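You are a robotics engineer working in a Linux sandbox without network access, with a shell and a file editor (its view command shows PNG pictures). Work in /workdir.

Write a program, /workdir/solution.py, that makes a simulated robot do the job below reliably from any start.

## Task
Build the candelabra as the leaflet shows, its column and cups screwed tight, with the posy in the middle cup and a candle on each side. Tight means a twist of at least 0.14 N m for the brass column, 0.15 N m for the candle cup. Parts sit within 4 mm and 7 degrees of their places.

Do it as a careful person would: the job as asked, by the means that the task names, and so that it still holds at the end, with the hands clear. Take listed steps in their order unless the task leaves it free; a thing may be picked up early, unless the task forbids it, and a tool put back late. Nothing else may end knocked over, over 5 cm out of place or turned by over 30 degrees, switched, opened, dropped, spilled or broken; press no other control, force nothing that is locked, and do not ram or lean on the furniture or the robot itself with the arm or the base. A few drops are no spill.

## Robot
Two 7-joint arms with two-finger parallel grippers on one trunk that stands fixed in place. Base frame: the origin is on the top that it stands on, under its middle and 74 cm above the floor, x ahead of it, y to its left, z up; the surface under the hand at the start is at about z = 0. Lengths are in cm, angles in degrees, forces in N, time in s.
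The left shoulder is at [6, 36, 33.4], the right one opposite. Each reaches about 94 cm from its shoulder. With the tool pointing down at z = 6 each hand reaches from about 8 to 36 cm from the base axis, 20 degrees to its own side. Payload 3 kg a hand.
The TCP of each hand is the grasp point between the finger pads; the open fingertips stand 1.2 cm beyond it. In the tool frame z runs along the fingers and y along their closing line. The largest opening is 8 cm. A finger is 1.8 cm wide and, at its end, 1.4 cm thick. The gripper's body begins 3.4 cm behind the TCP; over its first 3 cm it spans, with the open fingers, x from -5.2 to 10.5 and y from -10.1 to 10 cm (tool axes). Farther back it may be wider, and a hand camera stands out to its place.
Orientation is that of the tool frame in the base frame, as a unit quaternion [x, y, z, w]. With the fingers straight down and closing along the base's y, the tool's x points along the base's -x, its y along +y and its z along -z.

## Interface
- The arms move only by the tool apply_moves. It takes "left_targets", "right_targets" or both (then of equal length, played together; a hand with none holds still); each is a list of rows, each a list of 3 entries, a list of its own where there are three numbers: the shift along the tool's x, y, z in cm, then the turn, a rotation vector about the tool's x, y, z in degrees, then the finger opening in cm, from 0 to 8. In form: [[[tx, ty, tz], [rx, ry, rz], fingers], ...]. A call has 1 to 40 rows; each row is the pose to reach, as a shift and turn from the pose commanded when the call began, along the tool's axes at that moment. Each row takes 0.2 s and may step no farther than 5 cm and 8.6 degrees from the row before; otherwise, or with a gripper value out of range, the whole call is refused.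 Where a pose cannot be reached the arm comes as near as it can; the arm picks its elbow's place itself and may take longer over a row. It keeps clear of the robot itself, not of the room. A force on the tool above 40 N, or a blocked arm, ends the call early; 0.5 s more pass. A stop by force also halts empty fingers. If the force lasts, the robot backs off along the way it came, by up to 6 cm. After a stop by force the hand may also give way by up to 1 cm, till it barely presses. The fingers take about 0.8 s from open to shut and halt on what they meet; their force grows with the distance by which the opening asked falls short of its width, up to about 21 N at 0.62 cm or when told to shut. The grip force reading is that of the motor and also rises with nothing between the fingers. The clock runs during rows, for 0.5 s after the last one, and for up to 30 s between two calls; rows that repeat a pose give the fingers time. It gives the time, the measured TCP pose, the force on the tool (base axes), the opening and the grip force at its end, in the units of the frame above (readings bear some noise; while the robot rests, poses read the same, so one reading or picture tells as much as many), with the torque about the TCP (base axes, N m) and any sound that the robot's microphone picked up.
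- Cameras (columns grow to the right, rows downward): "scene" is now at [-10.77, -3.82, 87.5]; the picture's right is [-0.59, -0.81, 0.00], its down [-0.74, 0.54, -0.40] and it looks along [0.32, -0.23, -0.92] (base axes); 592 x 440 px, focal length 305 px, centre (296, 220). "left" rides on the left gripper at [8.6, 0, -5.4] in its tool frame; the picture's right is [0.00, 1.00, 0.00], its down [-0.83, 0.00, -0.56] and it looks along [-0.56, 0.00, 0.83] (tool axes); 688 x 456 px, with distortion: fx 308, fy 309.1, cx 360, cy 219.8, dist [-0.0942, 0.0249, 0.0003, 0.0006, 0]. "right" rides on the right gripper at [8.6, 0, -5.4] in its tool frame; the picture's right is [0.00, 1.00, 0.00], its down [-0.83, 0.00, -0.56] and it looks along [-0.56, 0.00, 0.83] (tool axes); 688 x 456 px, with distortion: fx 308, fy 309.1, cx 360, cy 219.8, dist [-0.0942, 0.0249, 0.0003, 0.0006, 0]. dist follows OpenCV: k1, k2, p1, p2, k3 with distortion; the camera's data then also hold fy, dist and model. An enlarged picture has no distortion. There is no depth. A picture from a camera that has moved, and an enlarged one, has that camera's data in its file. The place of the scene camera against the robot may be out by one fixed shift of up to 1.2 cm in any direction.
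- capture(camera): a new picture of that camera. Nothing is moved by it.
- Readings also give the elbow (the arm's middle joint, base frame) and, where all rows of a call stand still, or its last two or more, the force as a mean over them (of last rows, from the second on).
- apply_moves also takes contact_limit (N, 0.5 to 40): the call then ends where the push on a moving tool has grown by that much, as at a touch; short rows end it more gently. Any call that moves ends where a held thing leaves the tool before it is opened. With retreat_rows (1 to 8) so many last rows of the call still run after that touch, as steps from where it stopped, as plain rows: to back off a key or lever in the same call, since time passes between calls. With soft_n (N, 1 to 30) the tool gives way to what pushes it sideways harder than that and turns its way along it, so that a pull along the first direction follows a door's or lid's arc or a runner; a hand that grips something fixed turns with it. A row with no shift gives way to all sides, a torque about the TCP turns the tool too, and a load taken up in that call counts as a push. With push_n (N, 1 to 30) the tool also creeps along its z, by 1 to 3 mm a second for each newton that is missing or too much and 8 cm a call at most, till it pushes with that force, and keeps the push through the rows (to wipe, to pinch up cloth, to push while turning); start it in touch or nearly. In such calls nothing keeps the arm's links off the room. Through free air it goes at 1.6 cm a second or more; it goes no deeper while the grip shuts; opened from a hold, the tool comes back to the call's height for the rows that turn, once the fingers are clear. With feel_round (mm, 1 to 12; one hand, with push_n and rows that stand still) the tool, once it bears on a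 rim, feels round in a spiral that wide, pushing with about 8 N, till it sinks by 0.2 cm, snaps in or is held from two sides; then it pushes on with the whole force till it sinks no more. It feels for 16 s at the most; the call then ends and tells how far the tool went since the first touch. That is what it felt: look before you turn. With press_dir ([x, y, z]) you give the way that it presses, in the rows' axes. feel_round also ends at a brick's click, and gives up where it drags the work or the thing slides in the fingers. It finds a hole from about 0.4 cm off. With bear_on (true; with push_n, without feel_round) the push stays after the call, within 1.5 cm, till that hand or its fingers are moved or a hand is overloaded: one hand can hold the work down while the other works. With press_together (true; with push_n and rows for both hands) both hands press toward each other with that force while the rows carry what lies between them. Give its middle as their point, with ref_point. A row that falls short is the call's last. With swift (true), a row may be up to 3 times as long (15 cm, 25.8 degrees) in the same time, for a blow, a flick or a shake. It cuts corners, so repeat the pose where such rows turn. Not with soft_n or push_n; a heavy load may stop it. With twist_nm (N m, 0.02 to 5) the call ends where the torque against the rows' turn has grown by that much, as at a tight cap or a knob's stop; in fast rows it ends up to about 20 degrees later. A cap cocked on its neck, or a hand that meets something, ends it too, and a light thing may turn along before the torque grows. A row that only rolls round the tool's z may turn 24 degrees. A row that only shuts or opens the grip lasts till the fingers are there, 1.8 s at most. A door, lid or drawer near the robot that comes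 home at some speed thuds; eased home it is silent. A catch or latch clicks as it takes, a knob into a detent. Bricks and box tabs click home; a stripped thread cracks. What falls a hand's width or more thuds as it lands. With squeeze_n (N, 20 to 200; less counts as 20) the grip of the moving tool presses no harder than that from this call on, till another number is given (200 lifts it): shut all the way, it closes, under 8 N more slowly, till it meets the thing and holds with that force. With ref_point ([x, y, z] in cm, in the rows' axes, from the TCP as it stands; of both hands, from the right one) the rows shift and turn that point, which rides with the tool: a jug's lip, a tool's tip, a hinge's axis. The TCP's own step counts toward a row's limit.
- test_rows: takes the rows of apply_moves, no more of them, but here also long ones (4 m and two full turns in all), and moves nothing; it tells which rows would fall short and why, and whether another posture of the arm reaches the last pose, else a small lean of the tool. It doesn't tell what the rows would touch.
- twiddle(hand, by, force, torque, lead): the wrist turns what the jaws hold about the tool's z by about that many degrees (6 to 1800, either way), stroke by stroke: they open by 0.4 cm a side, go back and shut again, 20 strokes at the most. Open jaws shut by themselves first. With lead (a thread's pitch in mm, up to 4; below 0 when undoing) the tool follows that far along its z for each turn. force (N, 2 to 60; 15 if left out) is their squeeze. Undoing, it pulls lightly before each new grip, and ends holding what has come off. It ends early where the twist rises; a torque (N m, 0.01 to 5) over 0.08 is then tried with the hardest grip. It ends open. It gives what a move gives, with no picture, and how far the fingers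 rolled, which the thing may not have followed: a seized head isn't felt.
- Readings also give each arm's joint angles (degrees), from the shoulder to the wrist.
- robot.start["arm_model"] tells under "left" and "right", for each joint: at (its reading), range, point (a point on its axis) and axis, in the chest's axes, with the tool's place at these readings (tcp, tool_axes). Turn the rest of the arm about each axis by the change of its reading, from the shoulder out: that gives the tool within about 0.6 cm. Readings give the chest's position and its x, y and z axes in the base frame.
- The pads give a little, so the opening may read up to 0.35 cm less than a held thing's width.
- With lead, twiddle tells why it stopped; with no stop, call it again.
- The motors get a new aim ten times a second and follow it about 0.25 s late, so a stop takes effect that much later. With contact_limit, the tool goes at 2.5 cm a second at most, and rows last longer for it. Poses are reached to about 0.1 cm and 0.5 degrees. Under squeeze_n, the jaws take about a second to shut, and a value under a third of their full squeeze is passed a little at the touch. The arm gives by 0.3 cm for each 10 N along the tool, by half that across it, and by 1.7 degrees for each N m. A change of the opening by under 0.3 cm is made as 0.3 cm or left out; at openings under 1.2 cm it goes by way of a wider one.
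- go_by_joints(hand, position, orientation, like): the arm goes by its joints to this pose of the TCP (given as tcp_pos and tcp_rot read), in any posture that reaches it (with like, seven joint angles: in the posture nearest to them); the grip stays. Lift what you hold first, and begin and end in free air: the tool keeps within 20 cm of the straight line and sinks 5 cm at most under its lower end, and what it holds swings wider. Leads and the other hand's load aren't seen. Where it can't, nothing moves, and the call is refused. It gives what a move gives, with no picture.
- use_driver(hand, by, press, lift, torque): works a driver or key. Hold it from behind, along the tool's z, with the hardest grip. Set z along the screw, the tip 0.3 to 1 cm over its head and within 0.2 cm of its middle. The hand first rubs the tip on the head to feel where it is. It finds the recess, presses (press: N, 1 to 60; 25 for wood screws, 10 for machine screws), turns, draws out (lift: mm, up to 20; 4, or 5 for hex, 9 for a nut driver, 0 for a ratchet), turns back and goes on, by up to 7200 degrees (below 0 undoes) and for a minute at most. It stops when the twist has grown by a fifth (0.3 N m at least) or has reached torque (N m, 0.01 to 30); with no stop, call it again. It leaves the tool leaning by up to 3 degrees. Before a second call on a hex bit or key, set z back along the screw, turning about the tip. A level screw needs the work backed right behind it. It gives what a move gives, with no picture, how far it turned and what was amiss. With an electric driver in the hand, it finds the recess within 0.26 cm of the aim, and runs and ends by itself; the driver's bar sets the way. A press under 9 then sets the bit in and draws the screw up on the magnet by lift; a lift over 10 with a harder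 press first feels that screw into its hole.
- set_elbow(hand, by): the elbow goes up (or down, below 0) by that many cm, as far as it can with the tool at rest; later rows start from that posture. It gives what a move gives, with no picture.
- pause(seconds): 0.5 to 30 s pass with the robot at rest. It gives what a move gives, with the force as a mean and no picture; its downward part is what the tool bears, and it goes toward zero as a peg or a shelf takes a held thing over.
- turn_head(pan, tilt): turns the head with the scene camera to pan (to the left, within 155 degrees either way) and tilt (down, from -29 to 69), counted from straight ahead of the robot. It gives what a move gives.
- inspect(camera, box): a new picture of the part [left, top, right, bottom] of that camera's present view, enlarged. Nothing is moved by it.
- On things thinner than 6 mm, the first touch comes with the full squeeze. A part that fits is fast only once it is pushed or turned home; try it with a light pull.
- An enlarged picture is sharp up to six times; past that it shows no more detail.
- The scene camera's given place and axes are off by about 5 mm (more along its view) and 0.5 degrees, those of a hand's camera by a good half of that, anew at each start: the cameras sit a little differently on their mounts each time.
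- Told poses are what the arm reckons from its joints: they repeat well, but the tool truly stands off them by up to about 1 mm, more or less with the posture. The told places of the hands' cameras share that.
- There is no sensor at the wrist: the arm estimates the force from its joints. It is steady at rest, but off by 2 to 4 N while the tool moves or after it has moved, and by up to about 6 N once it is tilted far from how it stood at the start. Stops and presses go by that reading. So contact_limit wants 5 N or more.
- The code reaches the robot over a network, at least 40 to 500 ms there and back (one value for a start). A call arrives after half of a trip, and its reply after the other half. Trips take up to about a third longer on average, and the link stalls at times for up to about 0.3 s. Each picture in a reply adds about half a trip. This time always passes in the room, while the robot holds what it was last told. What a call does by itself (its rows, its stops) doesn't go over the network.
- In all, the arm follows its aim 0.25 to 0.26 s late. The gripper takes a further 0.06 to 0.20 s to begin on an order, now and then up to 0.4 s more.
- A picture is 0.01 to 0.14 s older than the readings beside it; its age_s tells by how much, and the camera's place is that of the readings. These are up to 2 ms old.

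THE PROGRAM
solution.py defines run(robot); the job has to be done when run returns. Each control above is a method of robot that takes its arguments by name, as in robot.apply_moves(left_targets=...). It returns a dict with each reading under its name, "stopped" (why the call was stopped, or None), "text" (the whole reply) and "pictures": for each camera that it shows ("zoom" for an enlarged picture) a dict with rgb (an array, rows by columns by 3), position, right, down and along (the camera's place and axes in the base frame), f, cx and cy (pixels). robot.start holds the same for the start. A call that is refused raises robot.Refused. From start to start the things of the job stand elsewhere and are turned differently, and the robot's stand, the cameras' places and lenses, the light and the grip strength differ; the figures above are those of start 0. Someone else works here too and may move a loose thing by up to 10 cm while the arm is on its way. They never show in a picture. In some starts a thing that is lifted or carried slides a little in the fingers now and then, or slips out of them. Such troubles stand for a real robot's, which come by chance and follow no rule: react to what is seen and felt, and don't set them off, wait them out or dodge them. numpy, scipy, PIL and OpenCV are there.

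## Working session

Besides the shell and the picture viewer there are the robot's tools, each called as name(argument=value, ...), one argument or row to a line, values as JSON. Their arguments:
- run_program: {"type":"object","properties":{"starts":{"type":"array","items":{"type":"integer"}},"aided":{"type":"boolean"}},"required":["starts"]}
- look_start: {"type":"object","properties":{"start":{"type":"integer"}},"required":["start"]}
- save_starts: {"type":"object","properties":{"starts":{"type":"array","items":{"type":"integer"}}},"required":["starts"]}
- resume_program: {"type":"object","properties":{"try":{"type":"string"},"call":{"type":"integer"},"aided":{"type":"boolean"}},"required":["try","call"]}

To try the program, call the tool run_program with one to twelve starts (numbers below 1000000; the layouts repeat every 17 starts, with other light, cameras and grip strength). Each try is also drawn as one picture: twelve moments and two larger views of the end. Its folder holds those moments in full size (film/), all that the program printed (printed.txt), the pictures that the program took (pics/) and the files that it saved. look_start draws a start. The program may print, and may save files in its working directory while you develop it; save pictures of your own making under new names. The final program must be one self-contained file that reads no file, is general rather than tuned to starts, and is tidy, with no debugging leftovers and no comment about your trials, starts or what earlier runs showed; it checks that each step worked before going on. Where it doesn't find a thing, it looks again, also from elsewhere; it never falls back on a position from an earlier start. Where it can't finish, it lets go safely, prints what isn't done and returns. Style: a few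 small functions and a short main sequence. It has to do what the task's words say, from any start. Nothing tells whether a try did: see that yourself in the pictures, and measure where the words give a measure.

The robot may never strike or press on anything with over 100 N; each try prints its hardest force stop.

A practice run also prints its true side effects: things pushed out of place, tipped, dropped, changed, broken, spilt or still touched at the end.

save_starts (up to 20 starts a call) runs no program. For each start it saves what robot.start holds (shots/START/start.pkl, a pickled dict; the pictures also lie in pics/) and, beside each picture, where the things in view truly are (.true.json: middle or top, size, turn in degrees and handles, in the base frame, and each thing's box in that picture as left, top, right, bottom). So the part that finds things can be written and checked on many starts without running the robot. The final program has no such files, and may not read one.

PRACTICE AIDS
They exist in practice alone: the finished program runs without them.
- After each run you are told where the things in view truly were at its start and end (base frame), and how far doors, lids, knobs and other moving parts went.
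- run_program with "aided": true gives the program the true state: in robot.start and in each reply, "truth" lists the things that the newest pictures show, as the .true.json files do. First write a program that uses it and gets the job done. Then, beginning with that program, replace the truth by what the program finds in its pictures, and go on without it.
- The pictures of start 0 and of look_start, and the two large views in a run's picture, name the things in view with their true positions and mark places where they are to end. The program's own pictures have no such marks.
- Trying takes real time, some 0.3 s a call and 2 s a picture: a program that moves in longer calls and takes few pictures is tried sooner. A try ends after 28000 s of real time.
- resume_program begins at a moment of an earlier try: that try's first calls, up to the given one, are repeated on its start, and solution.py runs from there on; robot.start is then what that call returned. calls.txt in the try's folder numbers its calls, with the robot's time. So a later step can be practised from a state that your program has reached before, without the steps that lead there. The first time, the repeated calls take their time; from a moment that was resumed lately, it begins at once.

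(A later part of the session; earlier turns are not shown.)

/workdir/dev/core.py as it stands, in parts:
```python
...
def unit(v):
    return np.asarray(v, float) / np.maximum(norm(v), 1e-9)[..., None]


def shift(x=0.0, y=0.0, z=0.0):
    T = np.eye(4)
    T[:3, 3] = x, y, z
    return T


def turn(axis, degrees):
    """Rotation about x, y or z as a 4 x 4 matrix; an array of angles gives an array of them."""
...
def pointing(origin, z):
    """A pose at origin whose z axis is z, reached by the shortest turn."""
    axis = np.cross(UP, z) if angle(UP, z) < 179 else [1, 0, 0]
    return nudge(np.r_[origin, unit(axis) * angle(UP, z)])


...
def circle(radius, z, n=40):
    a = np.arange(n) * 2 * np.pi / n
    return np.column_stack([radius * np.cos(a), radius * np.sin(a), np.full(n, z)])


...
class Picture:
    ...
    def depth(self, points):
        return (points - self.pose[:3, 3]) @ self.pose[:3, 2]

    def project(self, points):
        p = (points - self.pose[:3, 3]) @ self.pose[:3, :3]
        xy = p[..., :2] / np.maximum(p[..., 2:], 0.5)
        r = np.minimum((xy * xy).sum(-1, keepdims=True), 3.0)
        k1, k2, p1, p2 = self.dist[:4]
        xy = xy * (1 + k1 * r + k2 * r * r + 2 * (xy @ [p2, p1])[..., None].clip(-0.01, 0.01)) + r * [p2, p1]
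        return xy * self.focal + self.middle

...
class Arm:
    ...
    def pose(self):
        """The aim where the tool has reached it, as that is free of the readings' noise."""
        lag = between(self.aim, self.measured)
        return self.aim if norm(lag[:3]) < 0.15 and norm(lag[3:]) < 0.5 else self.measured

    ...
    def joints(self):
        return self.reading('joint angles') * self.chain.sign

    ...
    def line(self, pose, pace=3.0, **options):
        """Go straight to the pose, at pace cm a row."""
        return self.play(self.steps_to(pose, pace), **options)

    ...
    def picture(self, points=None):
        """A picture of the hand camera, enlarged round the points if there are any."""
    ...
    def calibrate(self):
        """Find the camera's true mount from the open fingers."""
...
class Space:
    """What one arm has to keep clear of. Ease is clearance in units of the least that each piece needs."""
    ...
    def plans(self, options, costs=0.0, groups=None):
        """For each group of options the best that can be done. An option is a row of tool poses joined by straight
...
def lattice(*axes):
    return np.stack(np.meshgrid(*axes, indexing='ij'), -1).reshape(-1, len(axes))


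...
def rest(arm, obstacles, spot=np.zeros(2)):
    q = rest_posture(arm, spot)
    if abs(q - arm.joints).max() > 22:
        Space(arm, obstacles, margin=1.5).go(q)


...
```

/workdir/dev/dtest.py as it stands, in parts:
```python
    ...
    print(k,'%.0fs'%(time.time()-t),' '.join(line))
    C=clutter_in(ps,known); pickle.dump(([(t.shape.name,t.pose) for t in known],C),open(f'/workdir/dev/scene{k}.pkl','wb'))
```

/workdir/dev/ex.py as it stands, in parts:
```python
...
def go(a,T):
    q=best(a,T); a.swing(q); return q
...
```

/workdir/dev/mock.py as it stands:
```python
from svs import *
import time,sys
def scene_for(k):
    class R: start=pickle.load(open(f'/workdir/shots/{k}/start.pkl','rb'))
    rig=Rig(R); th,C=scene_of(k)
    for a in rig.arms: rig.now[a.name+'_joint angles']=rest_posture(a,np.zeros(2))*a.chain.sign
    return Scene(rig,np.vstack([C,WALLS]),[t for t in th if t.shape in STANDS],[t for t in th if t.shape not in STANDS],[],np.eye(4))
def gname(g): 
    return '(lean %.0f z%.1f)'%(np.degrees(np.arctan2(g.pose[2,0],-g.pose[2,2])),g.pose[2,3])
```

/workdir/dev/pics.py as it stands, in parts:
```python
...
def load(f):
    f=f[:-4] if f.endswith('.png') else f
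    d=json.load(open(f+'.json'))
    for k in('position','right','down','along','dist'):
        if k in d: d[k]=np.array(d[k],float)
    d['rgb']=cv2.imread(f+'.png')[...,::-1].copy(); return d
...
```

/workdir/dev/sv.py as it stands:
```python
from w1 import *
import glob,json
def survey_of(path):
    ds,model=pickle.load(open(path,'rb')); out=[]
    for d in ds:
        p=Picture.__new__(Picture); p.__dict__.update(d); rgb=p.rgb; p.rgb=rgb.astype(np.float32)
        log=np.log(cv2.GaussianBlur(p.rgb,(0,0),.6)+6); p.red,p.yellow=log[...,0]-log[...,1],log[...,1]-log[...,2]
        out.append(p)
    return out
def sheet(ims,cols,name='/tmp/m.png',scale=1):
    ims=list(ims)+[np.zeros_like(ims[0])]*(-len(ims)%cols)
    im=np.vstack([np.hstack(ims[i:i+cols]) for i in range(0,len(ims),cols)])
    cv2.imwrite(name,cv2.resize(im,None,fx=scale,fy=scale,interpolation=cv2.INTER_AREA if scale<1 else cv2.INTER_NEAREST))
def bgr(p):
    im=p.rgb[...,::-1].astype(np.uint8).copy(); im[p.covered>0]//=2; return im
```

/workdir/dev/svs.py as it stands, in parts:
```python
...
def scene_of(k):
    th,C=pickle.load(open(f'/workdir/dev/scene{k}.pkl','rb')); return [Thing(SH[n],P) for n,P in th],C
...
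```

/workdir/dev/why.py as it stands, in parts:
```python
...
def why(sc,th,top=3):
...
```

```bash
cd /workdir && ls -la dev/*.pkl runs | head -90; ./py -c "
import pickle
d=pickle.load(open('dev/probe.pkl','rb'))
print(type(d),len(d)); 
import itertools
for x in itertools.islice(d,3): print(x)
"; cat dev/ex.py dev/w1.py
```

```text
-rw-r--r--  1 agent agent 337289 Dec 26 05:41 dev/probe.pkl
-rw-r--r--  1 agent agent 562430 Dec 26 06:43 dev/scene0.pkl
-rw-r--r--  1 agent agent 389126 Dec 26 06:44 dev/scene1.pkl
-rw-r--r--  1 agent agent 553310 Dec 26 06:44 dev/scene10.pkl
-rw-r--r--  1 agent agent 524078 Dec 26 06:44 dev/scene11.pkl
-rw-r--r--  1 agent agent 530846 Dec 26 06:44 dev/scene12.pkl
-rw-r--r--  1 agent agent 587534 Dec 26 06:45 dev/scene13.pkl
-rw-r--r--  1 agent agent 547670 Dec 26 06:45 dev/scene14.pkl
-rw-r--r--  1 agent agent 535622 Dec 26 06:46 dev/scene15.pkl
-rw-r--r--  1 agent agent 540662 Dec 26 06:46 dev/scene16.pkl
-rw-r--r--  1 agent agent 519302 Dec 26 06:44 dev/scene2.pkl
-rw-r--r--  1 agent agent 541382 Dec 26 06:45 dev/scene3.pkl
-rw-r--r--  1 agent agent 416894 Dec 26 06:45 dev/scene4.pkl
-rw-r--r--  1 agent agent 587870 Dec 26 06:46 dev/scene5.pkl
-rw-r--r--  1 agent agent 525158 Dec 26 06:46 dev/scene6.pkl
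-rw-r--r--  1 agent agent 557726 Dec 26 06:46 dev/scene7.pkl
-rw-r--r--  1 agent agent 548750 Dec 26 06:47 dev/scene8.pkl
-rw-r--r--  1 agent agent 553646 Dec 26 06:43 dev/scene9.pkl

runs:
total 192
drwxr-xr-x 48 agent agent 4096 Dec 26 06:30 .
drwxr-xr-x  8 agent agent 4096 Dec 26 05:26 ..
drwxr-xr-x  4 agent agent 4096 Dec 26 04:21 002_start2
drwxr-xr-x  4 agent agent 4096 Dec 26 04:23 003_start2
drwxr-xr-x  4 agent agent 4096 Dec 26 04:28 004_start6
drwxr-xr-x  4 agent agent 4096 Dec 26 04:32 005_start13
drwxr-xr-x  4 agent agent 4096 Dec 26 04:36 006_start6
drwxr-xr-x  4 agent agent 4096 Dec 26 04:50 007_start13
drwxr-xr-x  4 agent agent 4096 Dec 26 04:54 008_start13
drwxr-xr-x  4 agent agent 4096 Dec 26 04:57 009_start13
drwxr-xr-x  4 agent agent 4096 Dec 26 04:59 010_start13
drwxr-xr-x  4 agent agent 4096 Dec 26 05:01 011_start13
drwxr-xr-x  4 agent agent 4096 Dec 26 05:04 012_start13
drwxr-xr-x  4 agent agent 4096 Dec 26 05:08 013_start13
drwxr-xr-x  4 agent agent 4096 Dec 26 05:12 014_start13
drwxr-xr-x  4 agent agent 4096 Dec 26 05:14 015_start13
drwxr-xr-x  4 agent agent 4096 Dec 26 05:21 016_start13
drwxr-xr-x  4 agent agent 4096 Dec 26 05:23 017_start13
drwxr-xr-x  4 agent agent 4096 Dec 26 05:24 018_start13
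drwxr-xr-x  4 agent agent 4096 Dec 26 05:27 019_start13
drwxr-xr-x  4 agent agent 4096 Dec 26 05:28 020_start13
drwxr-xr-x  4 agent agent 4096 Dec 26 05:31 021_start13
drwxr-xr-x  4 agent agent 4096 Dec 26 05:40 022_start13
drwxr-xr-x  4 agent agent 4096 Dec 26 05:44 023_start13
drwxr-xr-x  4 agent agent 4096 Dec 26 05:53 024_start13
drwxr-xr-x  4 agent agent 4096 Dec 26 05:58 025_start13
drwxr-xr-x  4 agent agent 4096 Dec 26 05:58 025_start4
drwxr-xr-x  4 agent agent 4096 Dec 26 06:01 026_start17
drwxr-xr-x  4 agent agent 4096 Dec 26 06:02 026_start18
drwxr-xr-x  4 agent agent 4096 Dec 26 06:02 026_start19
drwxr-xr-x  4 agent agent 4096 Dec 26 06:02 026_start20
drwxr-xr-x  4 agent agent 4096 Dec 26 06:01 026_start22
drwxr-xr-x  4 agent agent 4096 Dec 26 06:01 026_start23
drwxr-xr-x  4 agent agent 4096 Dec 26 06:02 026_start24
drwxr-xr-x  4 agent agent 4096 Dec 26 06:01 026_start25
drwxr-xr-x  4 agent agent 4096 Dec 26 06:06 027_start26
drwxr-xr-x  4 agent agent 4096 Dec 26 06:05 027_start27
drwxr-xr-x  4 agent agent 4096 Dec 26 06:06 027_start28
drwxr-xr-x  4 agent agent 4096 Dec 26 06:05 027_start29
drwxr-xr-x  4 agent agent 4096 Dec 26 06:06 027_start31
drwxr-xr-x  4 agent agent 4096 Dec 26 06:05 027_start32
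drwxr-xr-x  4 agent agent 4096 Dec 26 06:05 027_start33
drwxr-xr-x  4 agent agent 4096 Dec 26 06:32 028_start13
drwxr-xr-x  4 agent agent 4096 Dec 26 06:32 028_start17
drwxr-xr-x  4 agent agent 4096 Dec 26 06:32 028_start18
drwxr-xr-x  4 agent agent 4096 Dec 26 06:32 028_start22
drwxr-xr-x  4 agent agent 4096 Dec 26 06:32 028_start24
drwxr-xr-x  4 agent agent 4096 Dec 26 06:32 028_start4
<class 'list'> 63
(False, array([[[ 6.17070752e-01,  7.86907673e-01,  9.63683963e-17,
          1.73258608e+01],
        [ 7.86907673e-01, -6.17070752e-01, -7.55693722e-17,
          1.03928745e+01],
        [ 0.00000000e+00,  1.22464680e-16, -1.00000000e+00,
          8.00000000e+00],
        [ 0.00000000e+00,  0.00000000e+00,  0.00000000e+00,
          1.00000000e+00]],

       [[ 6.17070752e-01,  7.86907673e-01,  9.63683963e-17,
          1.71236133e+01],
        [ 7.86907673e-01, -6.17070752e-01, -7.55693722e-17,
          1.08501446e+01],
        [ 0.00000000e+00,  1.22464680e-16, -1.00000000e+00,
          8.00000000e+00],
        [ 0.00000000e+00,  0.00000000e+00,  0.00000000e+00,
          1.00000000e+00]],

       [[ 6.17070752e-01,  7.86907673e-01,  9.63683963e-17,
          1.69213657e+01],
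        [ 7.86907673e-01, -6.17070752e-01, -7.55693722e-17,
          1.13074147e+01],
        [ 0.00000000e+00,  1.22464680e-16, -1.00000000e+00,
          8.00000000e+00],
        [ 0.00000000e+00,  0.00000000e+00,  0.00000000e+00,
          1.00000000e+00]],

       [[ 6.17070752e-01,  7.86907673e-01,  9.63683963e-17,
          1.67191182e+01],
        [ 7.86907673e-01, -6.17070752e-01, -7.55693722e-17,
          1.17646848e+01],
        [ 0.00000000e+00,  1.22464680e-16, -1.00000000e+00,
          8.00000000e+00],
        [ 0.00000000e+00,  0.00000000e+00,  0.00000000e+00,
          1.00000000e+00]],

       [[ 6.17070752e-01,  7.86907673e-01,  9.63683963e-17,
          1.65168707e+01],
        [ 7.86907673e-01, -6.17070752e-01, -7.55693722e-17,
          1.22219549e+01],
        [ 0.00000000e+00,  1.22464680e-16, -1.00000000e+00,
          8.00000000e+00],
        [ 0.00000000e+00,  0.00000000e+00,  0.00000000e+00,
          1.00000000e+00]],

       [[ 6.17070752e-01,  7.86907673e-01,  9.63683963e-17,
          1.63146232e+01],
        [ 7.86907673e-01, -6.17070752e-01, -7.55693722e-17,
          1.26792250e+01],
        [ 0.00000000e+00,  1.22464680e-16, -1.00000000e+00,
          8.00000000e+00],
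        [ 0.00000000e+00,  0.00000000e+00,  0.00000000e+00,
          1.00000000e+00]],

       [[ 6.17070752e-01,  7.86907673e-01,  9.63683963e-17,
          1.61123757e+01],
        [ 7.86907673e-01, -6.17070752e-01, -7.55693722e-17,
          1.31364951e+01],
        [ 0.00000000e+00,  1.22464680e-16, -1.00000000e+00,
          8.00000000e+00],
        [ 0.00000000e+00,  0.00000000e+00,  0.00000000e+00,
          1.00000000e+00]],

       [[ 6.17070752e-01,  7.86907673e-01,  9.63683963e-17,
          1.59101282e+01],
        [ 7.86907673e-01, -6.17070752e-01, -7.55693722e-17,
          1.35937652e+01],
        [ 0.00000000e+00,  1.22464680e-16, -1.00000000e+00,
          8.00000000e+00],
        [ 0.00000000e+00,  0.00000000e+00,  0.00000000e+00,
          1.00000000e+00]],

       [[ 6.17070752e-01,  7.86907673e-01,  9.63683963e-17,
          1.57078807e+01],
        [ 7.86907673e-01, -6.17070752e-01, -7.55693722e-17,
          1.40510353e+01],
        [ 0.00000000e+00,  1.22464680e-16, -1.00000000e+00,
          8.00000000e+00],
        [ 0.00000000e+00,  0.00000000e+00,  0.00000000e+00,
          1.00000000e+00]],

       [[ 6.17070752e-01,  7.86907673e-01,  9.63683963e-17,
          1.55056331e+01],
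        [ 7.86907673e-01, -6.17070752e-01, -7.55693722e-17,
          1.45083054e+01],
        [ 0.00000000e+00,  1.22464680e-16, -1.00000000e+00,
          8.00000000e+00],
        [ 0.00000000e+00,  0.00000000e+00,  0.00000000e+00,
          1.00000000e+00]],

       [[ 6.17070752e-01,  7.86907673e-01,  9.63683963e-17,
          1.53033856e+01],
        [ 7.86907673e-01, -6.17070752e-01, -7.55693722e-17,
          1.49655755e+01],
        [ 0.00000000e+00,  1.22464680e-16, -1.00000000e+00,
          8.00000000e+00],
        [ 0.00000000e+00,  0.00000000e+00,  0.00000000e+00,
          1.00000000e+00]],

       [[ 6.17070752e-01,  7.86907673e-01,  9.63683963e-17,
          1.51011381e+01],
        [ 7.86907673e-01, -6.17070752e-01, -7.55693722e-17,
          1.54228456e+01],
        [ 0.00000000e+00,  1.22464680e-16, -1.00000000e+00,
          8.00000000e+00],
        [ 0.00000000e+00,  0.00000000e+00,  0.00000000e+00,
          1.00000000e+00]],

       [[ 6.17070752e-01,  7.86907673e-01,  9.63683963e-17,
          1.48988906e+01],
        [ 7.86907673e-01, -6.17070752e-01, -7.55693722e-17,
          1.58801157e+01],
        [ 0.00000000e+00,  1.22464680e-16, -1.00000000e+00,
          8.00000000e+00],
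        [ 0.00000000e+00,  0.00000000e+00,  0.00000000e+00,
          1.00000000e+00]],

       [[ 6.17070752e-01,  7.86907673e-01,  9.63683963e-17,
          1.46966431e+01],
        [ 7.86907673e-01, -6.17070752e-01, -7.55693722e-17,
          1.63373858e+01],
        [ 0.00000000e+00,  1.22464680e-16, -1.00000000e+00,
          8.00000000e+00],
        [ 0.00000000e+00,  0.00000000e+00,  0.00000000e+00,
          1.00000000e+00]],

       [[ 6.17070752e-01,  7.86907673e-01,  9.63683963e-17,
          1.44943956e+01],
        [ 7.86907673e-01, -6.17070752e-01, -7.55693722e-17,
          1.67946559e+01],
        [ 0.00000000e+00,  1.22464680e-16, -1.00000000e+00,
          8.00000000e+00],
        [ 0.00000000e+00,  0.00000000e+00,  0.00000000e+00,
          1.00000000e+00]],

       [[ 6.17070752e-01,  7.86907673e-01,  9.63683963e-17,
          1.42921481e+01],
        [ 7.86907673e-01, -6.17070752e-01, -7.55693722e-17,
          1.72519260e+01],
        [ 0.00000000e+00,  1.22464680e-16, -1.00000000e+00,
          8.00000000e+00],
        [ 0.00000000e+00,  0.00000000e+00,  0.00000000e+00,
          1.00000000e+00]],

       [[ 6.17070752e-01,  7.86907673e-01,  9.63683963e-17,
          1.40899006e+01],
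        [ 7.86907673e-01, -6.17070752e-01, -7.55693722e-17,
          1.77091961e+01],
        [ 0.00000000e+00,  1.22464680e-16, -1.00000000e+00,
          8.00000000e+00],
        [ 0.00000000e+00,  0.00000000e+00,  0.00000000e+00,
          1.00000000e+00]],

       [[ 6.17070752e-01,  7.86907673e-01,  9.63683963e-17,
          1.38876530e+01],
        [ 7.86907673e-01, -6.17070752e-01, -7.55693722e-17,
          1.81664662e+01],
        [ 0.00000000e+00,  1.22464680e-16, -1.00000000e+00,
          8.00000000e+00],
        [ 0.00000000e+00,  0.00000000e+00,  0.00000000e+00,
          1.00000000e+00]],

       [[ 6.17070752e-01,  7.86907673e-01,  9.63683963e-17,
          1.36854055e+01],
        [ 7.86907673e-01, -6.17070752e-01, -7.55693722e-17,
          1.86237362e+01],
        [ 0.00000000e+00,  1.22464680e-16, -1.00000000e+00,
          8.00000000e+00],
        [ 0.00000000e+00,  0.00000000e+00,  0.00000000e+00,
          1.00000000e+00]],

       [[ 6.17070752e-01,  7.86907673e-01,  9.63683963e-17,
          1.34831580e+01],
        [ 7.86907673e-01, -6.17070752e-01, -7.55693722e-17,
          1.90810063e+01],
        [ 0.00000000e+00,  1.22464680e-16, -1.00000000e+00,
          8.00000000e+00],
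        [ 0.00000000e+00,  0.00000000e+00,  0.00000000e+00,
          1.00000000e+00]],

       [[ 6.17070752e-01,  7.86907673e-01,  9.63683963e-17,
          1.32809105e+01],
        [ 7.86907673e-01, -6.17070752e-01, -7.55693722e-17,
          1.95382764e+01],
        [ 0.00000000e+00,  1.22464680e-16, -1.00000000e+00,
          8.00000000e+00],
        [ 0.00000000e+00,  0.00000000e+00,  0.00000000e+00,
          1.00000000e+00]],

       [[ 6.17070752e-01,  7.86907673e-01,  9.63683963e-17,
          1.30786630e+01],
        [ 7.86907673e-01, -6.17070752e-01, -7.55693722e-17,
          1.99955465e+01],
        [ 0.00000000e+00,  1.22464680e-16, -1.00000000e+00,
          8.00000000e+00],
        [ 0.00000000e+00,  0.00000000e+00,  0.00000000e+00,
          1.00000000e+00]],

       [[ 6.17070752e-01,  7.86907673e-01,  9.63683963e-17,
          1.28764155e+01],
        [ 7.86907673e-01, -6.17070752e-01, -7.55693722e-17,
          2.04528166e+01],
        [ 0.00000000e+00,  1.22464680e-16, -1.00000000e+00,
          8.00000000e+00],
        [ 0.00000000e+00,  0.00000000e+00,  0.00000000e+00,
          1.00000000e+00]],

       [[ 6.17070752e-01,  7.86907673e-01,  9.63683963e-17,
          1.26741680e+01],
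        [ 7.86907673e-01, -6.17070752e-01, -7.55693722e-17,
          2.09100867e+01],
        [ 0.00000000e+00,  1.22464680e-16, -1.00000000e+00,
          8.00000000e+00],
        [ 0.00000000e+00,  0.00000000e+00,  0.00000000e+00,
          1.00000000e+00]],

       [[ 6.17070752e-01,  7.86907673e-01,  9.63683963e-17,
          1.24719204e+01],
        [ 7.86907673e-01, -6.17070752e-01, -7.55693722e-17,
          2.13673568e+01],
        [ 0.00000000e+00,  1.22464680e-16, -1.00000000e+00,
          8.00000000e+00],
        [ 0.00000000e+00,  0.00000000e+00,  0.00000000e+00,
          1.00000000e+00]],

       [[ 6.17070752e-01,  7.86907673e-01,  9.63683963e-17,
          1.22696729e+01],
        [ 7.86907673e-01, -6.17070752e-01, -7.55693722e-17,
          2.18246269e+01],
        [ 0.00000000e+00,  1.22464680e-16, -1.00000000e+00,
          8.00000000e+00],
        [ 0.00000000e+00,  0.00000000e+00,  0.00000000e+00,
          1.00000000e+00]],

       [[ 6.17070752e-01,  7.86907673e-01,  9.63683963e-17,
          1.20674254e+01],
        [ 7.86907673e-01, -6.17070752e-01, -7.55693722e-17,
          2.22818970e+01],
        [ 0.00000000e+00,  1.22464680e-16, -1.00000000e+00,
          8.00000000e+00],
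        [ 0.00000000e+00,  0.00000000e+00,  0.00000000e+00,
          1.00000000e+00]],

       [[ 6.17070752e-01,  7.86907673e-01,  9.63683963e-17,
          1.18651779e+01],
        [ 7.86907673e-01, -6.17070752e-01, -7.55693722e-17,
          2.27391671e+01],
        [ 0.00000000e+00,  1.22464680e-16, -1.00000000e+00,
          8.00000000e+00],
        [ 0.00000000e+00,  0.00000000e+00,  0.00000000e+00,
          1.00000000e+00]],

       [[ 6.17070752e-01,  7.86907673e-01,  9.63683963e-17,
          1.16629304e+01],
        [ 7.86907673e-01, -6.17070752e-01, -7.55693722e-17,
          2.31964372e+01],
        [ 0.00000000e+00,  1.22464680e-16, -1.00000000e+00,
          8.00000000e+00],
        [ 0.00000000e+00,  0.00000000e+00,  0.00000000e+00,
          1.00000000e+00]],

       [[ 6.17070752e-01,  7.86907673e-01,  9.63683963e-17,
          1.14606829e+01],
        [ 7.86907673e-01, -6.17070752e-01, -7.55693722e-17,
          2.36537073e+01],
        [ 0.00000000e+00,  1.22464680e-16, -1.00000000e+00,
          8.00000000e+00],
        [ 0.00000000e+00,  0.00000000e+00,  0.00000000e+00,
          1.00000000e+00]],

       [[ 6.17070752e-01,  7.86907673e-01,  9.63683963e-17,
          1.12584354e+01],
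        [ 7.86907673e-01, -6.17070752e-01, -7.55693722e-17,
          2.41109774e+01],
        [ 0.00000000e+00,  1.22464680e-16, -1.00000000e+00,
          8.00000000e+00],
        [ 0.00000000e+00,  0.00000000e+00,  0.00000000e+00,
          1.00000000e+00]],

       [[ 6.17070752e-01,  7.86907673e-01,  9.63683963e-17,
          1.10561878e+01],
        [ 7.86907673e-01, -6.17070752e-01, -7.55693722e-17,
          2.45682475e+01],
        [ 0.00000000e+00,  1.22464680e-16, -1.00000000e+00,
          8.00000000e+00],
        [ 0.00000000e+00,  0.00000000e+00,  0.00000000e+00,
          1.00000000e+00]],
< truncated lines 358-839 >
...,
          1.64011584e+01],
        [ 8.77117515e-01,  4.80275822e-01,  5.88168248e-17,
          1.54862021e+01],
        [ 0.00000000e+00,  1.22464680e-16, -1.00000000e+00,
          1.50000000e+00],
        [ 0.00000000e+00,  0.00000000e+00,  0.00000000e+00,
          1.00000000e+00]],

       [[-4.80275822e-01,  8.77117515e-01,  1.07415916e-16,
          1.61750462e+01],
        [ 8.77117515e-01,  4.80275822e-01,  5.88168248e-17,
          1.59321542e+01],
        [ 0.00000000e+00,  1.22464680e-16, -1.00000000e+00,
          1.50000000e+00],
        [ 0.00000000e+00,  0.00000000e+00,  0.00000000e+00,
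          1.00000000e+00]],

       [[-4.80275822e-01,  8.77117515e-01,  1.07415916e-16,
          1.59489341e+01],
        [ 8.77117515e-01,  4.80275822e-01,  5.88168248e-17,
          1.63781063e+01],
        [ 0.00000000e+00,  1.22464680e-16, -1.00000000e+00,
          1.50000000e+00],
        [ 0.00000000e+00,  0.00000000e+00,  0.00000000e+00,
          1.00000000e+00]],

       [[-4.80275822e-01,  8.77117515e-01,  1.07415916e-16,
          1.57228219e+01],
        [ 8.77117515e-01,  4.80275822e-01,  5.88168248e-17,
          1.68240585e+01],
        [ 0.00000000e+00,  1.22464680e-16, -1.00000000e+00,
          1.50000000e+00],
        [ 0.00000000e+00,  0.00000000e+00,  0.00000000e+00,
          1.00000000e+00]],

       [[-4.80275822e-01,  8.77117515e-01,  1.07415916e-16,
          1.54967098e+01],
        [ 8.77117515e-01,  4.80275822e-01,  5.88168248e-17,
          1.72700106e+01],
        [ 0.00000000e+00,  1.22464680e-16, -1.00000000e+00,
          1.50000000e+00],
        [ 0.00000000e+00,  0.00000000e+00,  0.00000000e+00,
          1.00000000e+00]],

       [[-4.80275822e-01,  8.77117515e-01,  1.07415916e-16,
          1.52705977e+01],
        [ 8.77117515e-01,  4.80275822e-01,  5.88168248e-17,
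          1.77159627e+01],
        [ 0.00000000e+00,  1.22464680e-16, -1.00000000e+00,
          1.50000000e+00],
        [ 0.00000000e+00,  0.00000000e+00,  0.00000000e+00,
          1.00000000e+00]],

       [[-4.80275822e-01,  8.77117515e-01,  1.07415916e-16,
          1.50444855e+01],
        [ 8.77117515e-01,  4.80275822e-01,  5.88168248e-17,
          1.81619149e+01],
        [ 0.00000000e+00,  1.22464680e-16, -1.00000000e+00,
          1.50000000e+00],
        [ 0.00000000e+00,  0.00000000e+00,  0.00000000e+00,
          1.00000000e+00]],

       [[-4.80275822e-01,  8.77117515e-01,  1.07415916e-16,
          1.48183734e+01],
        [ 8.77117515e-01,  4.80275822e-01,  5.88168248e-17,
          1.86078670e+01],
        [ 0.00000000e+00,  1.22464680e-16, -1.00000000e+00,
          1.50000000e+00],
        [ 0.00000000e+00,  0.00000000e+00,  0.00000000e+00,
          1.00000000e+00]],

       [[-4.80275822e-01,  8.77117515e-01,  1.07415916e-16,
          1.45922613e+01],
        [ 8.77117515e-01,  4.80275822e-01,  5.88168248e-17,
          1.90538191e+01],
        [ 0.00000000e+00,  1.22464680e-16, -1.00000000e+00,
          1.50000000e+00],
        [ 0.00000000e+00,  0.00000000e+00,  0.00000000e+00,
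          1.00000000e+00]],

       [[-4.80275822e-01,  8.77117515e-01,  1.07415916e-16,
          1.43661491e+01],
        [ 8.77117515e-01,  4.80275822e-01,  5.88168248e-17,
          1.94997712e+01],
        [ 0.00000000e+00,  1.22464680e-16, -1.00000000e+00,
          1.50000000e+00],
        [ 0.00000000e+00,  0.00000000e+00,  0.00000000e+00,
          1.00000000e+00]],

       [[-4.80275822e-01,  8.77117515e-01,  1.07415916e-16,
          1.41400370e+01],
        [ 8.77117515e-01,  4.80275822e-01,  5.88168248e-17,
          1.99457234e+01],
        [ 0.00000000e+00,  1.22464680e-16, -1.00000000e+00,
          1.50000000e+00],
        [ 0.00000000e+00,  0.00000000e+00,  0.00000000e+00,
          1.00000000e+00]],

       [[-4.80275822e-01,  8.77117515e-01,  1.07415916e-16,
          1.39139248e+01],
        [ 8.77117515e-01,  4.80275822e-01,  5.88168248e-17,
          2.03916755e+01],
        [ 0.00000000e+00,  1.22464680e-16, -1.00000000e+00,
          1.50000000e+00],
        [ 0.00000000e+00,  0.00000000e+00,  0.00000000e+00,
          1.00000000e+00]],

       [[-4.80275822e-01,  8.77117515e-01,  1.07415916e-16,
          1.36878127e+01],
        [ 8.77117515e-01,  4.80275822e-01,  5.88168248e-17,
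          2.08376276e+01],
        [ 0.00000000e+00,  1.22464680e-16, -1.00000000e+00,
          1.50000000e+00],
        [ 0.00000000e+00,  0.00000000e+00,  0.00000000e+00,
          1.00000000e+00]],

       [[-4.80275822e-01,  8.77117515e-01,  1.07415916e-16,
          1.34617006e+01],
        [ 8.77117515e-01,  4.80275822e-01,  5.88168248e-17,
          2.12835798e+01],
        [ 0.00000000e+00,  1.22464680e-16, -1.00000000e+00,
          1.50000000e+00],
        [ 0.00000000e+00,  0.00000000e+00,  0.00000000e+00,
          1.00000000e+00]],

       [[-4.80275822e-01,  8.77117515e-01,  1.07415916e-16,
          1.32355884e+01],
        [ 8.77117515e-01,  4.80275822e-01,  5.88168248e-17,
          2.17295319e+01],
        [ 0.00000000e+00,  1.22464680e-16, -1.00000000e+00,
          1.50000000e+00],
        [ 0.00000000e+00,  0.00000000e+00,  0.00000000e+00,
          1.00000000e+00]],

       [[-4.80275822e-01,  8.77117515e-01,  1.07415916e-16,
          1.30094763e+01],
        [ 8.77117515e-01,  4.80275822e-01,  5.88168248e-17,
          2.21754840e+01],
        [ 0.00000000e+00,  1.22464680e-16, -1.00000000e+00,
          1.50000000e+00],
        [ 0.00000000e+00,  0.00000000e+00,  0.00000000e+00,
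          1.00000000e+00]],

       [[-4.80275822e-01,  8.77117515e-01,  1.07415916e-16,
          1.27833641e+01],
        [ 8.77117515e-01,  4.80275822e-01,  5.88168248e-17,
          2.26214361e+01],
        [ 0.00000000e+00,  1.22464680e-16, -1.00000000e+00,
          1.50000000e+00],
        [ 0.00000000e+00,  0.00000000e+00,  0.00000000e+00,
          1.00000000e+00]],

       [[-4.80275822e-01,  8.77117515e-01,  1.07415916e-16,
          1.25572520e+01],
        [ 8.77117515e-01,  4.80275822e-01,  5.88168248e-17,
          2.30673883e+01],
        [ 0.00000000e+00,  1.22464680e-16, -1.00000000e+00,
          1.50000000e+00],
        [ 0.00000000e+00,  0.00000000e+00,  0.00000000e+00,
          1.00000000e+00]],

       [[-4.80275822e-01,  8.77117515e-01,  1.07415916e-16,
          1.23311399e+01],
        [ 8.77117515e-01,  4.80275822e-01,  5.88168248e-17,
          2.35133404e+01],
        [ 0.00000000e+00,  1.22464680e-16, -1.00000000e+00,
          1.50000000e+00],
        [ 0.00000000e+00,  0.00000000e+00,  0.00000000e+00,
          1.00000000e+00]],

       [[-4.80275822e-01,  8.77117515e-01,  1.07415916e-16,
          1.21050277e+01],
        [ 8.77117515e-01,  4.80275822e-01,  5.88168248e-17,
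          2.39592925e+01],
        [ 0.00000000e+00,  1.22464680e-16, -1.00000000e+00,
          1.50000000e+00],
        [ 0.00000000e+00,  0.00000000e+00,  0.00000000e+00,
          1.00000000e+00]],

       [[-4.80275822e-01,  8.77117515e-01,  1.07415916e-16,
          1.18789156e+01],
        [ 8.77117515e-01,  4.80275822e-01,  5.88168248e-17,
          2.44052447e+01],
        [ 0.00000000e+00,  1.22464680e-16, -1.00000000e+00,
          1.50000000e+00],
        [ 0.00000000e+00,  0.00000000e+00,  0.00000000e+00,
          1.00000000e+00]],

       [[-4.80275822e-01,  8.77117515e-01,  1.07415916e-16,
          1.16528035e+01],
        [ 8.77117515e-01,  4.80275822e-01,  5.88168248e-17,
          2.48511968e+01],
        [ 0.00000000e+00,  1.22464680e-16, -1.00000000e+00,
          1.50000000e+00],
        [ 0.00000000e+00,  0.00000000e+00,  0.00000000e+00,
          1.00000000e+00]],

       [[-4.80275822e-01,  8.77117515e-01,  1.07415916e-16,
          1.14266913e+01],
        [ 8.77117515e-01,  4.80275822e-01,  5.88168248e-17,
          2.52971489e+01],
        [ 0.00000000e+00,  1.22464680e-16, -1.00000000e+00,
          1.50000000e+00],
        [ 0.00000000e+00,  0.00000000e+00,  0.00000000e+00,
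          1.00000000e+00]],

       [[-4.80275822e-01,  8.77117515e-01,  1.07415916e-16,
          1.12005792e+01],
        [ 8.77117515e-01,  4.80275822e-01,  5.88168248e-17,
          2.57431010e+01],
        [ 0.00000000e+00,  1.22464680e-16, -1.00000000e+00,
          1.50000000e+00],
        [ 0.00000000e+00,  0.00000000e+00,  0.00000000e+00,
          1.00000000e+00]],

       [[-4.80275822e-01,  8.77117515e-01,  1.07415916e-16,
          1.09744670e+01],
        [ 8.77117515e-01,  4.80275822e-01,  5.88168248e-17,
          2.61890532e+01],
        [ 0.00000000e+00,  1.22464680e-16, -1.00000000e+00,
          1.50000000e+00],
        [ 0.00000000e+00,  0.00000000e+00,  0.00000000e+00,
          1.00000000e+00]],

       [[-4.80275822e-01,  8.77117515e-01,  1.07415916e-16,
          1.07483549e+01],
        [ 8.77117515e-01,  4.80275822e-01,  5.88168248e-17,
          2.66350053e+01],
        [ 0.00000000e+00,  1.22464680e-16, -1.00000000e+00,
          1.50000000e+00],
        [ 0.00000000e+00,  0.00000000e+00,  0.00000000e+00,
          1.00000000e+00]],

       [[-4.80275822e-01,  8.77117515e-01,  1.07415916e-16,
          1.05222428e+01],
        [ 8.77117515e-01,  4.80275822e-01,  5.88168248e-17,
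          2.70809574e+01],
        [ 0.00000000e+00,  1.22464680e-16, -1.00000000e+00,
          1.50000000e+00],
        [ 0.00000000e+00,  0.00000000e+00,  0.00000000e+00,
          1.00000000e+00]]]), "right hand would fall short: row 15, 16, 17, 18, 19, 20, 21, 22, 23, 24, 25, 26, 27, 28, 29, 30, 31, 32, 33, 34, 35, 36, 37 (row 15: the arm would meet the robot's body; short by 0.4 cm and 0.0 degrees; no clear posture reaches the last pose from here)", array([ -23.4,   25.4,  100.9,  134.6,  -31.2,   54.9, -200.8]), array([[-4.80275822e-01,  8.77117515e-01,  4.77693334e-16,
         1.86622797e+01],
       [ 8.77117515e-01,  4.80275822e-01,  1.75165398e-16,
         1.10266808e+01],
       [ 8.78966276e-18,  4.26732153e-16, -1.00000000e+00,
         2.55000000e+01],
       [ 0.00000000e+00,  0.00000000e+00,  0.00000000e+00,
         1.00000000e+00]]), array([ 86.9, -20. ,   2.5, 120. ,   1.4,  59.8,  -1.2]))
from core import *
np.set_printoptions(precision=2,suppress=True,linewidth=170)
def show(a,tag=''):
    print(tag,'t',a.rig.now['t'],a.pose[:3,3],'F',a.reading('wrist_force'),'T',a.reading('ft_torque'),'gap',a.gap,a.reading('grasp_force'),'j7',a.joints[6],a.rig.now.get('stopped') or '')
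def extra(r):
    ks=('tcp_pos','tcp_rot','wrist_force','ft_torque','finger_gap','grasp_force','joint angles','elbow','chest','head pan','t:','joints allow')
    s=' | '.join(l for l in r['text'].split('\n') if not any(k in l.split(':')[0]+':' for k in ks))
    if s: print('   >',s)
def truth(rig,name): return [(t['centre'],t['yaw'],t['tilt']) for t in rig.now.get('truth',[]) if name in t['name']]
def best(a,T,near=0.002):
    i,Q=a.chain.solve(T[None],2.0)
    if not len(Q): raise Failed('no ik')
    c=(1/(a.chain.slack(Q)+2)).sum(1)*8-a.chain.balls(Q)[:,2:4,2].mean(1)*.03+near*abs(Q-a.joints).sum(1)+(Q[:,5]<-5)
    return Q[c.argmin()]
def go(a,T):
    q=best(a,T); a.swing(q); return q
def draw(pic,shape,pose,name):
    im=pic.rgb[...,::-1].astype(np.uint8).copy(); im[pic.covered>0]//=2
    p,n=edges_of(shape,pose,pic)
    for u in pic.project(p): cv2.circle(im,tuple(int(v) for v in u*16),16,(255,0,255),-1,cv2.LINE_AA,4)
    if name: cv2.imwrite(name,im)
    return im
def around(shape,pose,m=.4): 
    c=carry(pose,shape.cloud); return np.vstack([c+m,c-m])
FLIP=turn('x',180)
def inhand(a,shape,guess,name=None):
    T=a.pose; p=a.picture(around(shape,T@guess,.6))
    P,q=refine(shape,T@guess,[p],[.15,.01,.15,.1,2,0],axes=T); G=inv(T)@P
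    print(' inhand',shape.name,between(guess,G),G[:3,3],'q %.2f'%q); draw(p,shape,P,name); return G
def locate(a,shape,guess,spread=(.2,.2,.1,0,0,0),name=None,pts=None,hide=None):
    p=a.picture(around(shape,guess,.8) if pts is None else pts)
    if hide is not None: p.paint([carry(a.pose@hide[1],x) for x in hide[0].pieces],p.covered)
    P,q=refine(shape,guess,[p],spread); print(' locate',shape.name,P[:3,3],between(guess,P)[3:],'q %.2f'%q); draw(p,shape,P,name); return P
def goj7(a,T,j7):
    "tool turned about its z so that joint 7 stands near j7"
    q=best(a,T); q[6]=j7; a.swing(q)
def room13():
    g=lambda *r:np.array(np.meshgrid(*r)).reshape(3,-1).T
    leaf=np.array([(44.8+z*.5,y,z) for y in np.arange(-22,21.) for z in np.arange(0,27.)])
    return np.vstack([leaf,g(np.arange(22,38.),np.arange(44,56.),[3,10,17]),g([31,37.7],[-20.3,-19.1],np.arange(14.))])
def reach(a,poses,obst,load=None,opening=None,costs=0.):
    "go to last pose of best option; returns option"
    sp=Space(a,obst,opening); pl=sp.plans(poses,costs)
    if not pl: raise Failed('no plan')
    c,i,path=pl[0]; Space(a,obst,opening,load,1.5).go(path[-1]); print('plan %.2f'%c,path[0].round(),path[-1].round(),'at',a.joints.round()); return poses[i]
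def above(T,*hs): return np.stack([T]+[shift(z=h)@T for h in hs],-3)
YAWS=np.arange(0,360,10.)
import pickle
def resume(robot,s=13):
    old=pickle.load(open(f'/workdir/shots/{s}/start.pkl','rb'))
    for k,v in old['pictures'].items(): robot.start['pictures'].setdefault(k,v)
    rig=Rig(robot)
    for a in rig.arms: a.opening=8. if a.gap>7.5 else (0. if a.reading('grasp_force')>10 else a.gap)
    return rig
from ex import *
@dataclass(eq=False)
class Part:
    shape: Shape
    pose: np.ndarray
    @property
    def cloud(self): return carry(self.pose,self.shape.cloud)
def grip_at(z,lean=0.,back=0.,az=0.): return turn('z',az)@shift(z=z)@tool_down(0,lean)@shift(z=-back)
def pick(a,part,Gs,obst,opening,lift=6,costs=0.,spread=(.2,.2,.1,0,0,0),tag='p'):
    T=part.pose@np.array(Gs)
    opts=np.stack([T,T@shift(z=-3),T@shift(z=-7),shift(z=lift)@T],1)
    O=np.vstack([obst,part.cloud]); pl=Space(a,O,opening).plans(opts,costs)
    if not pl: raise Failed('no pick')
    c,i,path=pl[0]; G=Gs[i]; print('pick',part.shape.name,a.name,i,'%.2f'%c,path[0].round())
    Space(a,O,max(opening,a.opening),None,1.5).go(path[2]); a.grip(8)
    old=part.pose; part.pose=locate(a,part.shape,part.pose,spread,name=tag+'_loc.png')
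    a.opening=opening; T=part.pose@G; a.line(T@shift(z=-3)); a.line(T,contact_limit=8); a.grip(0); show(a,'shut')
    a.line(shift(z=lift)@T,pace=1); show(a,'lift')
    return inv(G)
def place(a,part,H,targets,obst,hover=5,costs=0.):
    T=targets@inv(H); opts=np.stack([T,T@shift(z=-5),shift(z=2.5)@T,shift(z=hover)@T],1)
    pl=Space(a,obst,min(8,a.gap+2)).plans(opts,costs)
    if not pl: raise Failed('no place')
    c,i,path=pl[0]; print('place',i,'%.2f'%c,path[0].round())
    Space(a,obst,a.gap,carry(H,part.shape.cloud),1.5).go(path[-1]); return targets[i]
def lying(x,y,z,hd,shape,tilt=92,spin=0): return shift(x,y,z)@turn('z',hd)@turn('y',tilt)@turn('z',spin)@shift(z=-shape.height/2)
def box(x,y,yaw,l,w,h):
    g=np.array(np.meshgrid(np.arange(-l/2,l/2+.1,.5),np.arange(-w/2,w/2+.1,.5),[h/2,h])).reshape(3,-1).T
    return carry(shift(x,y,0)@turn('z',yaw),g)
```

```bash
cd /workdir
cat > solution.py <<'EOF'
import sys; sys.path.insert(0,'/workdir/dev')
from w1 import *
def look_from(a,eye,at,obst,name):
    z=unit(np.subtract(at,eye))
    poses=pointing(eye,z)@turn('z',HEADINGS)@inv(a.mount)
    sp=Space(a,obst,margin=1.)
    pl=sp.plans(poses[:,None])
    if not pl: print('no',name); return
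    sp.go(pl[0].joints[0]); p=a.picture(np.array(at)+lattice([-9,9],[-9,9],[-9,9])); return p
def run(robot):
    rig=Rig(robot); from svs import scene_of
    th,C=scene_of(0); O=np.vstack([C,WALLS]+[t.cloud for t in th])
    for a in rig.arms: a.line(shift(z=max(42-a.aim[2,3],1))@a.aim)
    qs=[a.calibrate() for a in rig.arms]
    for a in sorted(rig.arms,key=lambda a:-a.side*a.aim[1,3]): rest(a,UNSEEN)
    L,R=rig.arms; out=[]
    for eye,at in [((8,20,22),(2,0,8)),((30,0,20),(2,0,8)),((20,14,30),(2,0,8)),((28,-14,22),(6,-36,8))]:
        out.append(look_from(L,eye,at,O,'x'))
    out=[p for p in out if p]
    for p in out: p.rgb=p.rgb.astype(np.uint8); p.red=p.yellow=None
    pickle.dump(([p.__dict__ for p in out],None),open('mast.pkl','wb'))
EOF
```

```text
(no output)
```

run_program(
  starts=[17],
  aided=true,
)

```text
start 17: the program ran to its end; ended at 47 s after 34 calls; force stops 0; side effects: none; picture: runs/029_start17/film.png
truly, at the start (base frame, cm): candelabra foot middle [24.1, -22.4, 1.7], turned 97.0 degrees; candelabra branch middle [28.1, -38.1, 3.5], turned 5.0 degrees; drip dish middle [10.9, -0.1, 2.2], turned 101.0 degrees; drip dish middle [17.8, 1.2, 2.2], turned 101.0 degrees; drip dish middle [24.7, 2.6, 2.2], turned 101.0 degrees; short dinner candle middle [24.7, -48.6, 7.1], turned 114.0 degrees; short dinner candle middle [31.0, -45.9, 7.1], turned 114.0 degrees; brass column middle [12.5, -16.3, 1.4], turned -42.0 degrees; candle cup middle [12.3, -6.8, 2.5], turned 101.0 degrees; candle cup middle [34.0, -11.7, 1.7], turned -47.0 degrees; candle cup middle [26.0, -4.1, 2.5], turned 101.0 degrees; candelabra leaflet middle [51.9, -32.8, 13.3], turned -93.0 degrees; candle holder block middle [24.7, -48.6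, 1.5], turned -66.0 degrees; white rose middle [31.8, 16.0, 8.9], turned 90.0 degrees; branch holder middle [36.2, -24.0, 1.5], turned -90.0 degrees; red ranunculus middle [35.3, 22.0, 8.7], turned 90.0 degrees
truly, at the end (base frame, cm): candelabra foot middle [24.1, -22.4, 1.7], turned 97.0 degrees; candelabra branch middle [28.1, -38.1, 3.5], turned 5.0 degrees; drip dish middle [10.9, -0.1, 2.2], turned 101.0 degrees; drip dish middle [17.8, 1.2, 2.2], turned 101.0 degrees; drip dish middle [24.7, 2.6, 2.2], turned 101.0 degrees; short dinner candle middle [24.7, -48.6, 7.1], turned 114.0 degrees; short dinner candle middle [31.0, -45.9, 7.1], turned 114.0 degrees; taped posy middle [20.6, -57.8, 1.9], turned -74.0 degrees; brass column middle [12.5, -16.3, 1.4], turned -42.0 degrees; candle cup middle [12.3, -6.8, 2.5], turned 101.0 degrees; candle cup middle [34.0, -11.7, 1.7], turned -47.0 degrees; candle cup middle [26.0, -4.1, 2.5], turned 101.0 degrees; branch holder middle [36.2, -24.0, 1.5], turned -90.0 degrees; parts board middle [18.4, -1.7, 0.8], turned -79.0 degrees; candelabra leaflet middle [51.9, -32.8, 13.3], turned -93.0 degrees; candle holder block middle [24.7, -48.6, 1.5], turned -66.0 degrees
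```

```bash
cd /workdir && cat > /tmp/a.py <<'EOF'
from sv import *
ps=survey_of('runs/029_start17/mast.pkl'); ims=[]
for p in ps:
    im=p.rgb[...,::-1].astype(np.uint8).copy()
    for b in np.vstack([MAST,[(6,-36,2,10.2),(6,-36,11,9.9),(6,-36,19,7)]]):
        d=p.depth(b[None,:3])[0]
        if d>5:
            u=p.project(b[None,:3])[0]; cv2.circle(im,(int(u[0]),int(u[1])),int(b[3]*p.focal[0]/d),(0,255,255),1)
    ims.append(im); print(p.pose[:3,3],im.shape,p.focal)
sheet(ims,2)
EOF
./py /tmp/a.py
```

```text
[ 8. 20. 22.] (452, 688, 3) [348.9 348.9]
[30.  0. 20.] (452, 688, 3) [348.5 348.5]
[20. 14. 30.] (452, 688, 3) [419.9 419.9]
[ 28. -14.  22.] (452, 688, 3) [436.8 436.8]
```

View /tmp/m.png

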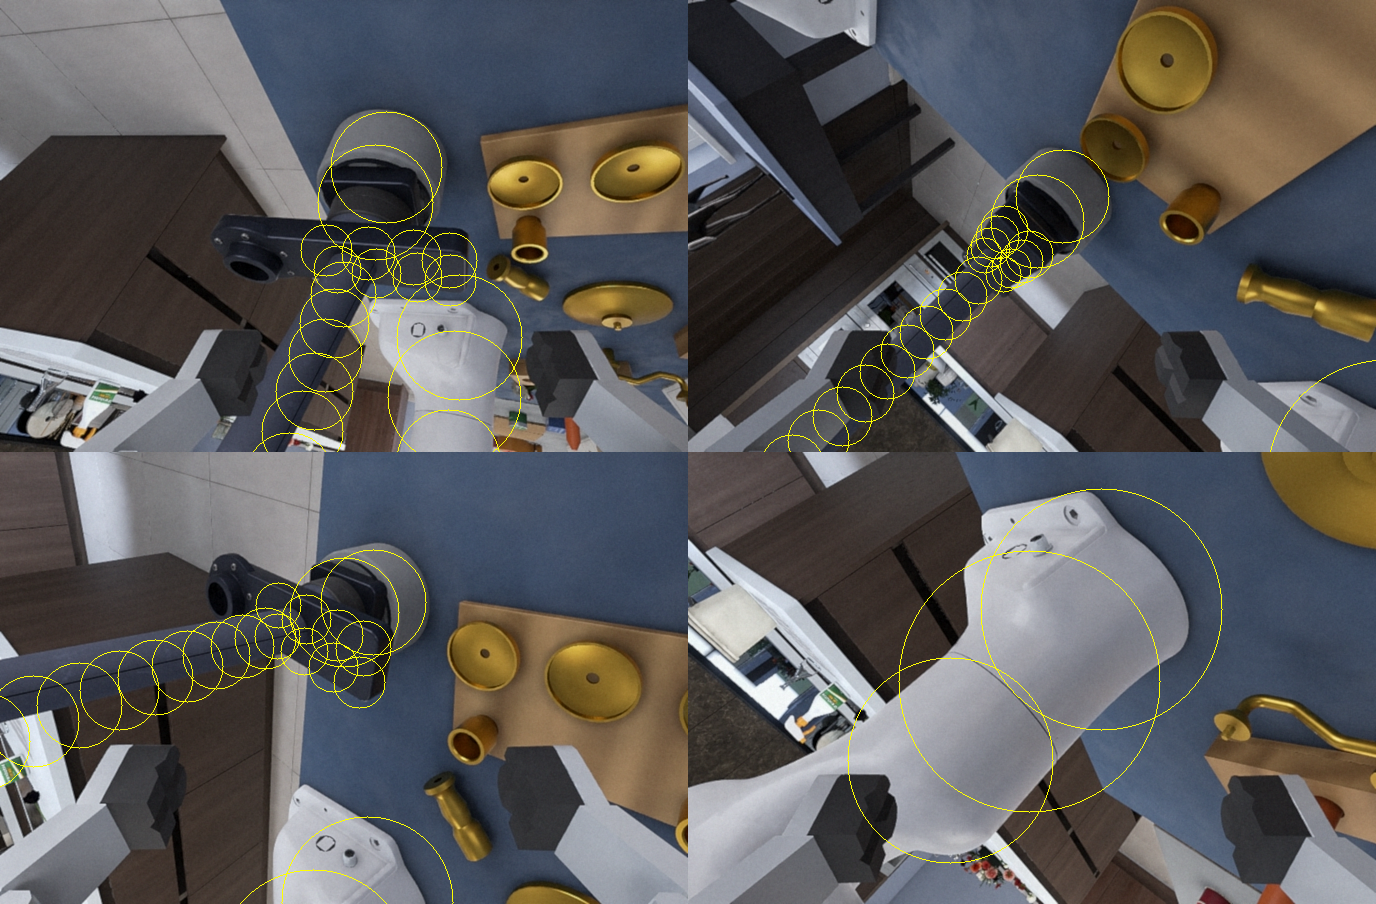

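```bash
cd /workdir && cat > /tmp/a.py <<'EOF'
from sv import *
import sys
ps=survey_of('runs/029_start17/mast.pkl')[:3]; ims=[]
x0,x1,y,z0,z1,R,H=map(float,sys.argv[1:])
for p in ps:
    im=cv2.resize(np.clip(255*(p.rgb[...,::-1]/255)**.55,0,255).astype(np.uint8),None,fx=2,fy=2,interpolation=cv2.INTER_CUBIC)
    def ln(P,c): cv2.polylines(im,[((p.project(np.array(P,float))*2+.5)*16).astype(np.int32)],True,c,1,cv2.LINE_AA,4)
    for z,c in((z0,(0,255,0)),(z1,(0,255,255))): ln([(x0,-y,z),(x1,-y,z),(x1,y,z),(x0,y,z)],c)
    ln(circle(R,0),(0,0,255)); ln(circle(R,H),(0,0,255))
    u=(p.project(np.array([[1.,0,7]]))[0]*2).astype(int); ims.append(im[max(0,u[1]-260):max(0,u[1]-260)+500,u[0]-300:u[0]+300])
sheet(ims,3)
EOF
./py /tmp/a.py -8 7.5 2.1 8.8 11 4.6 3.5
```

```text
(no output)
```

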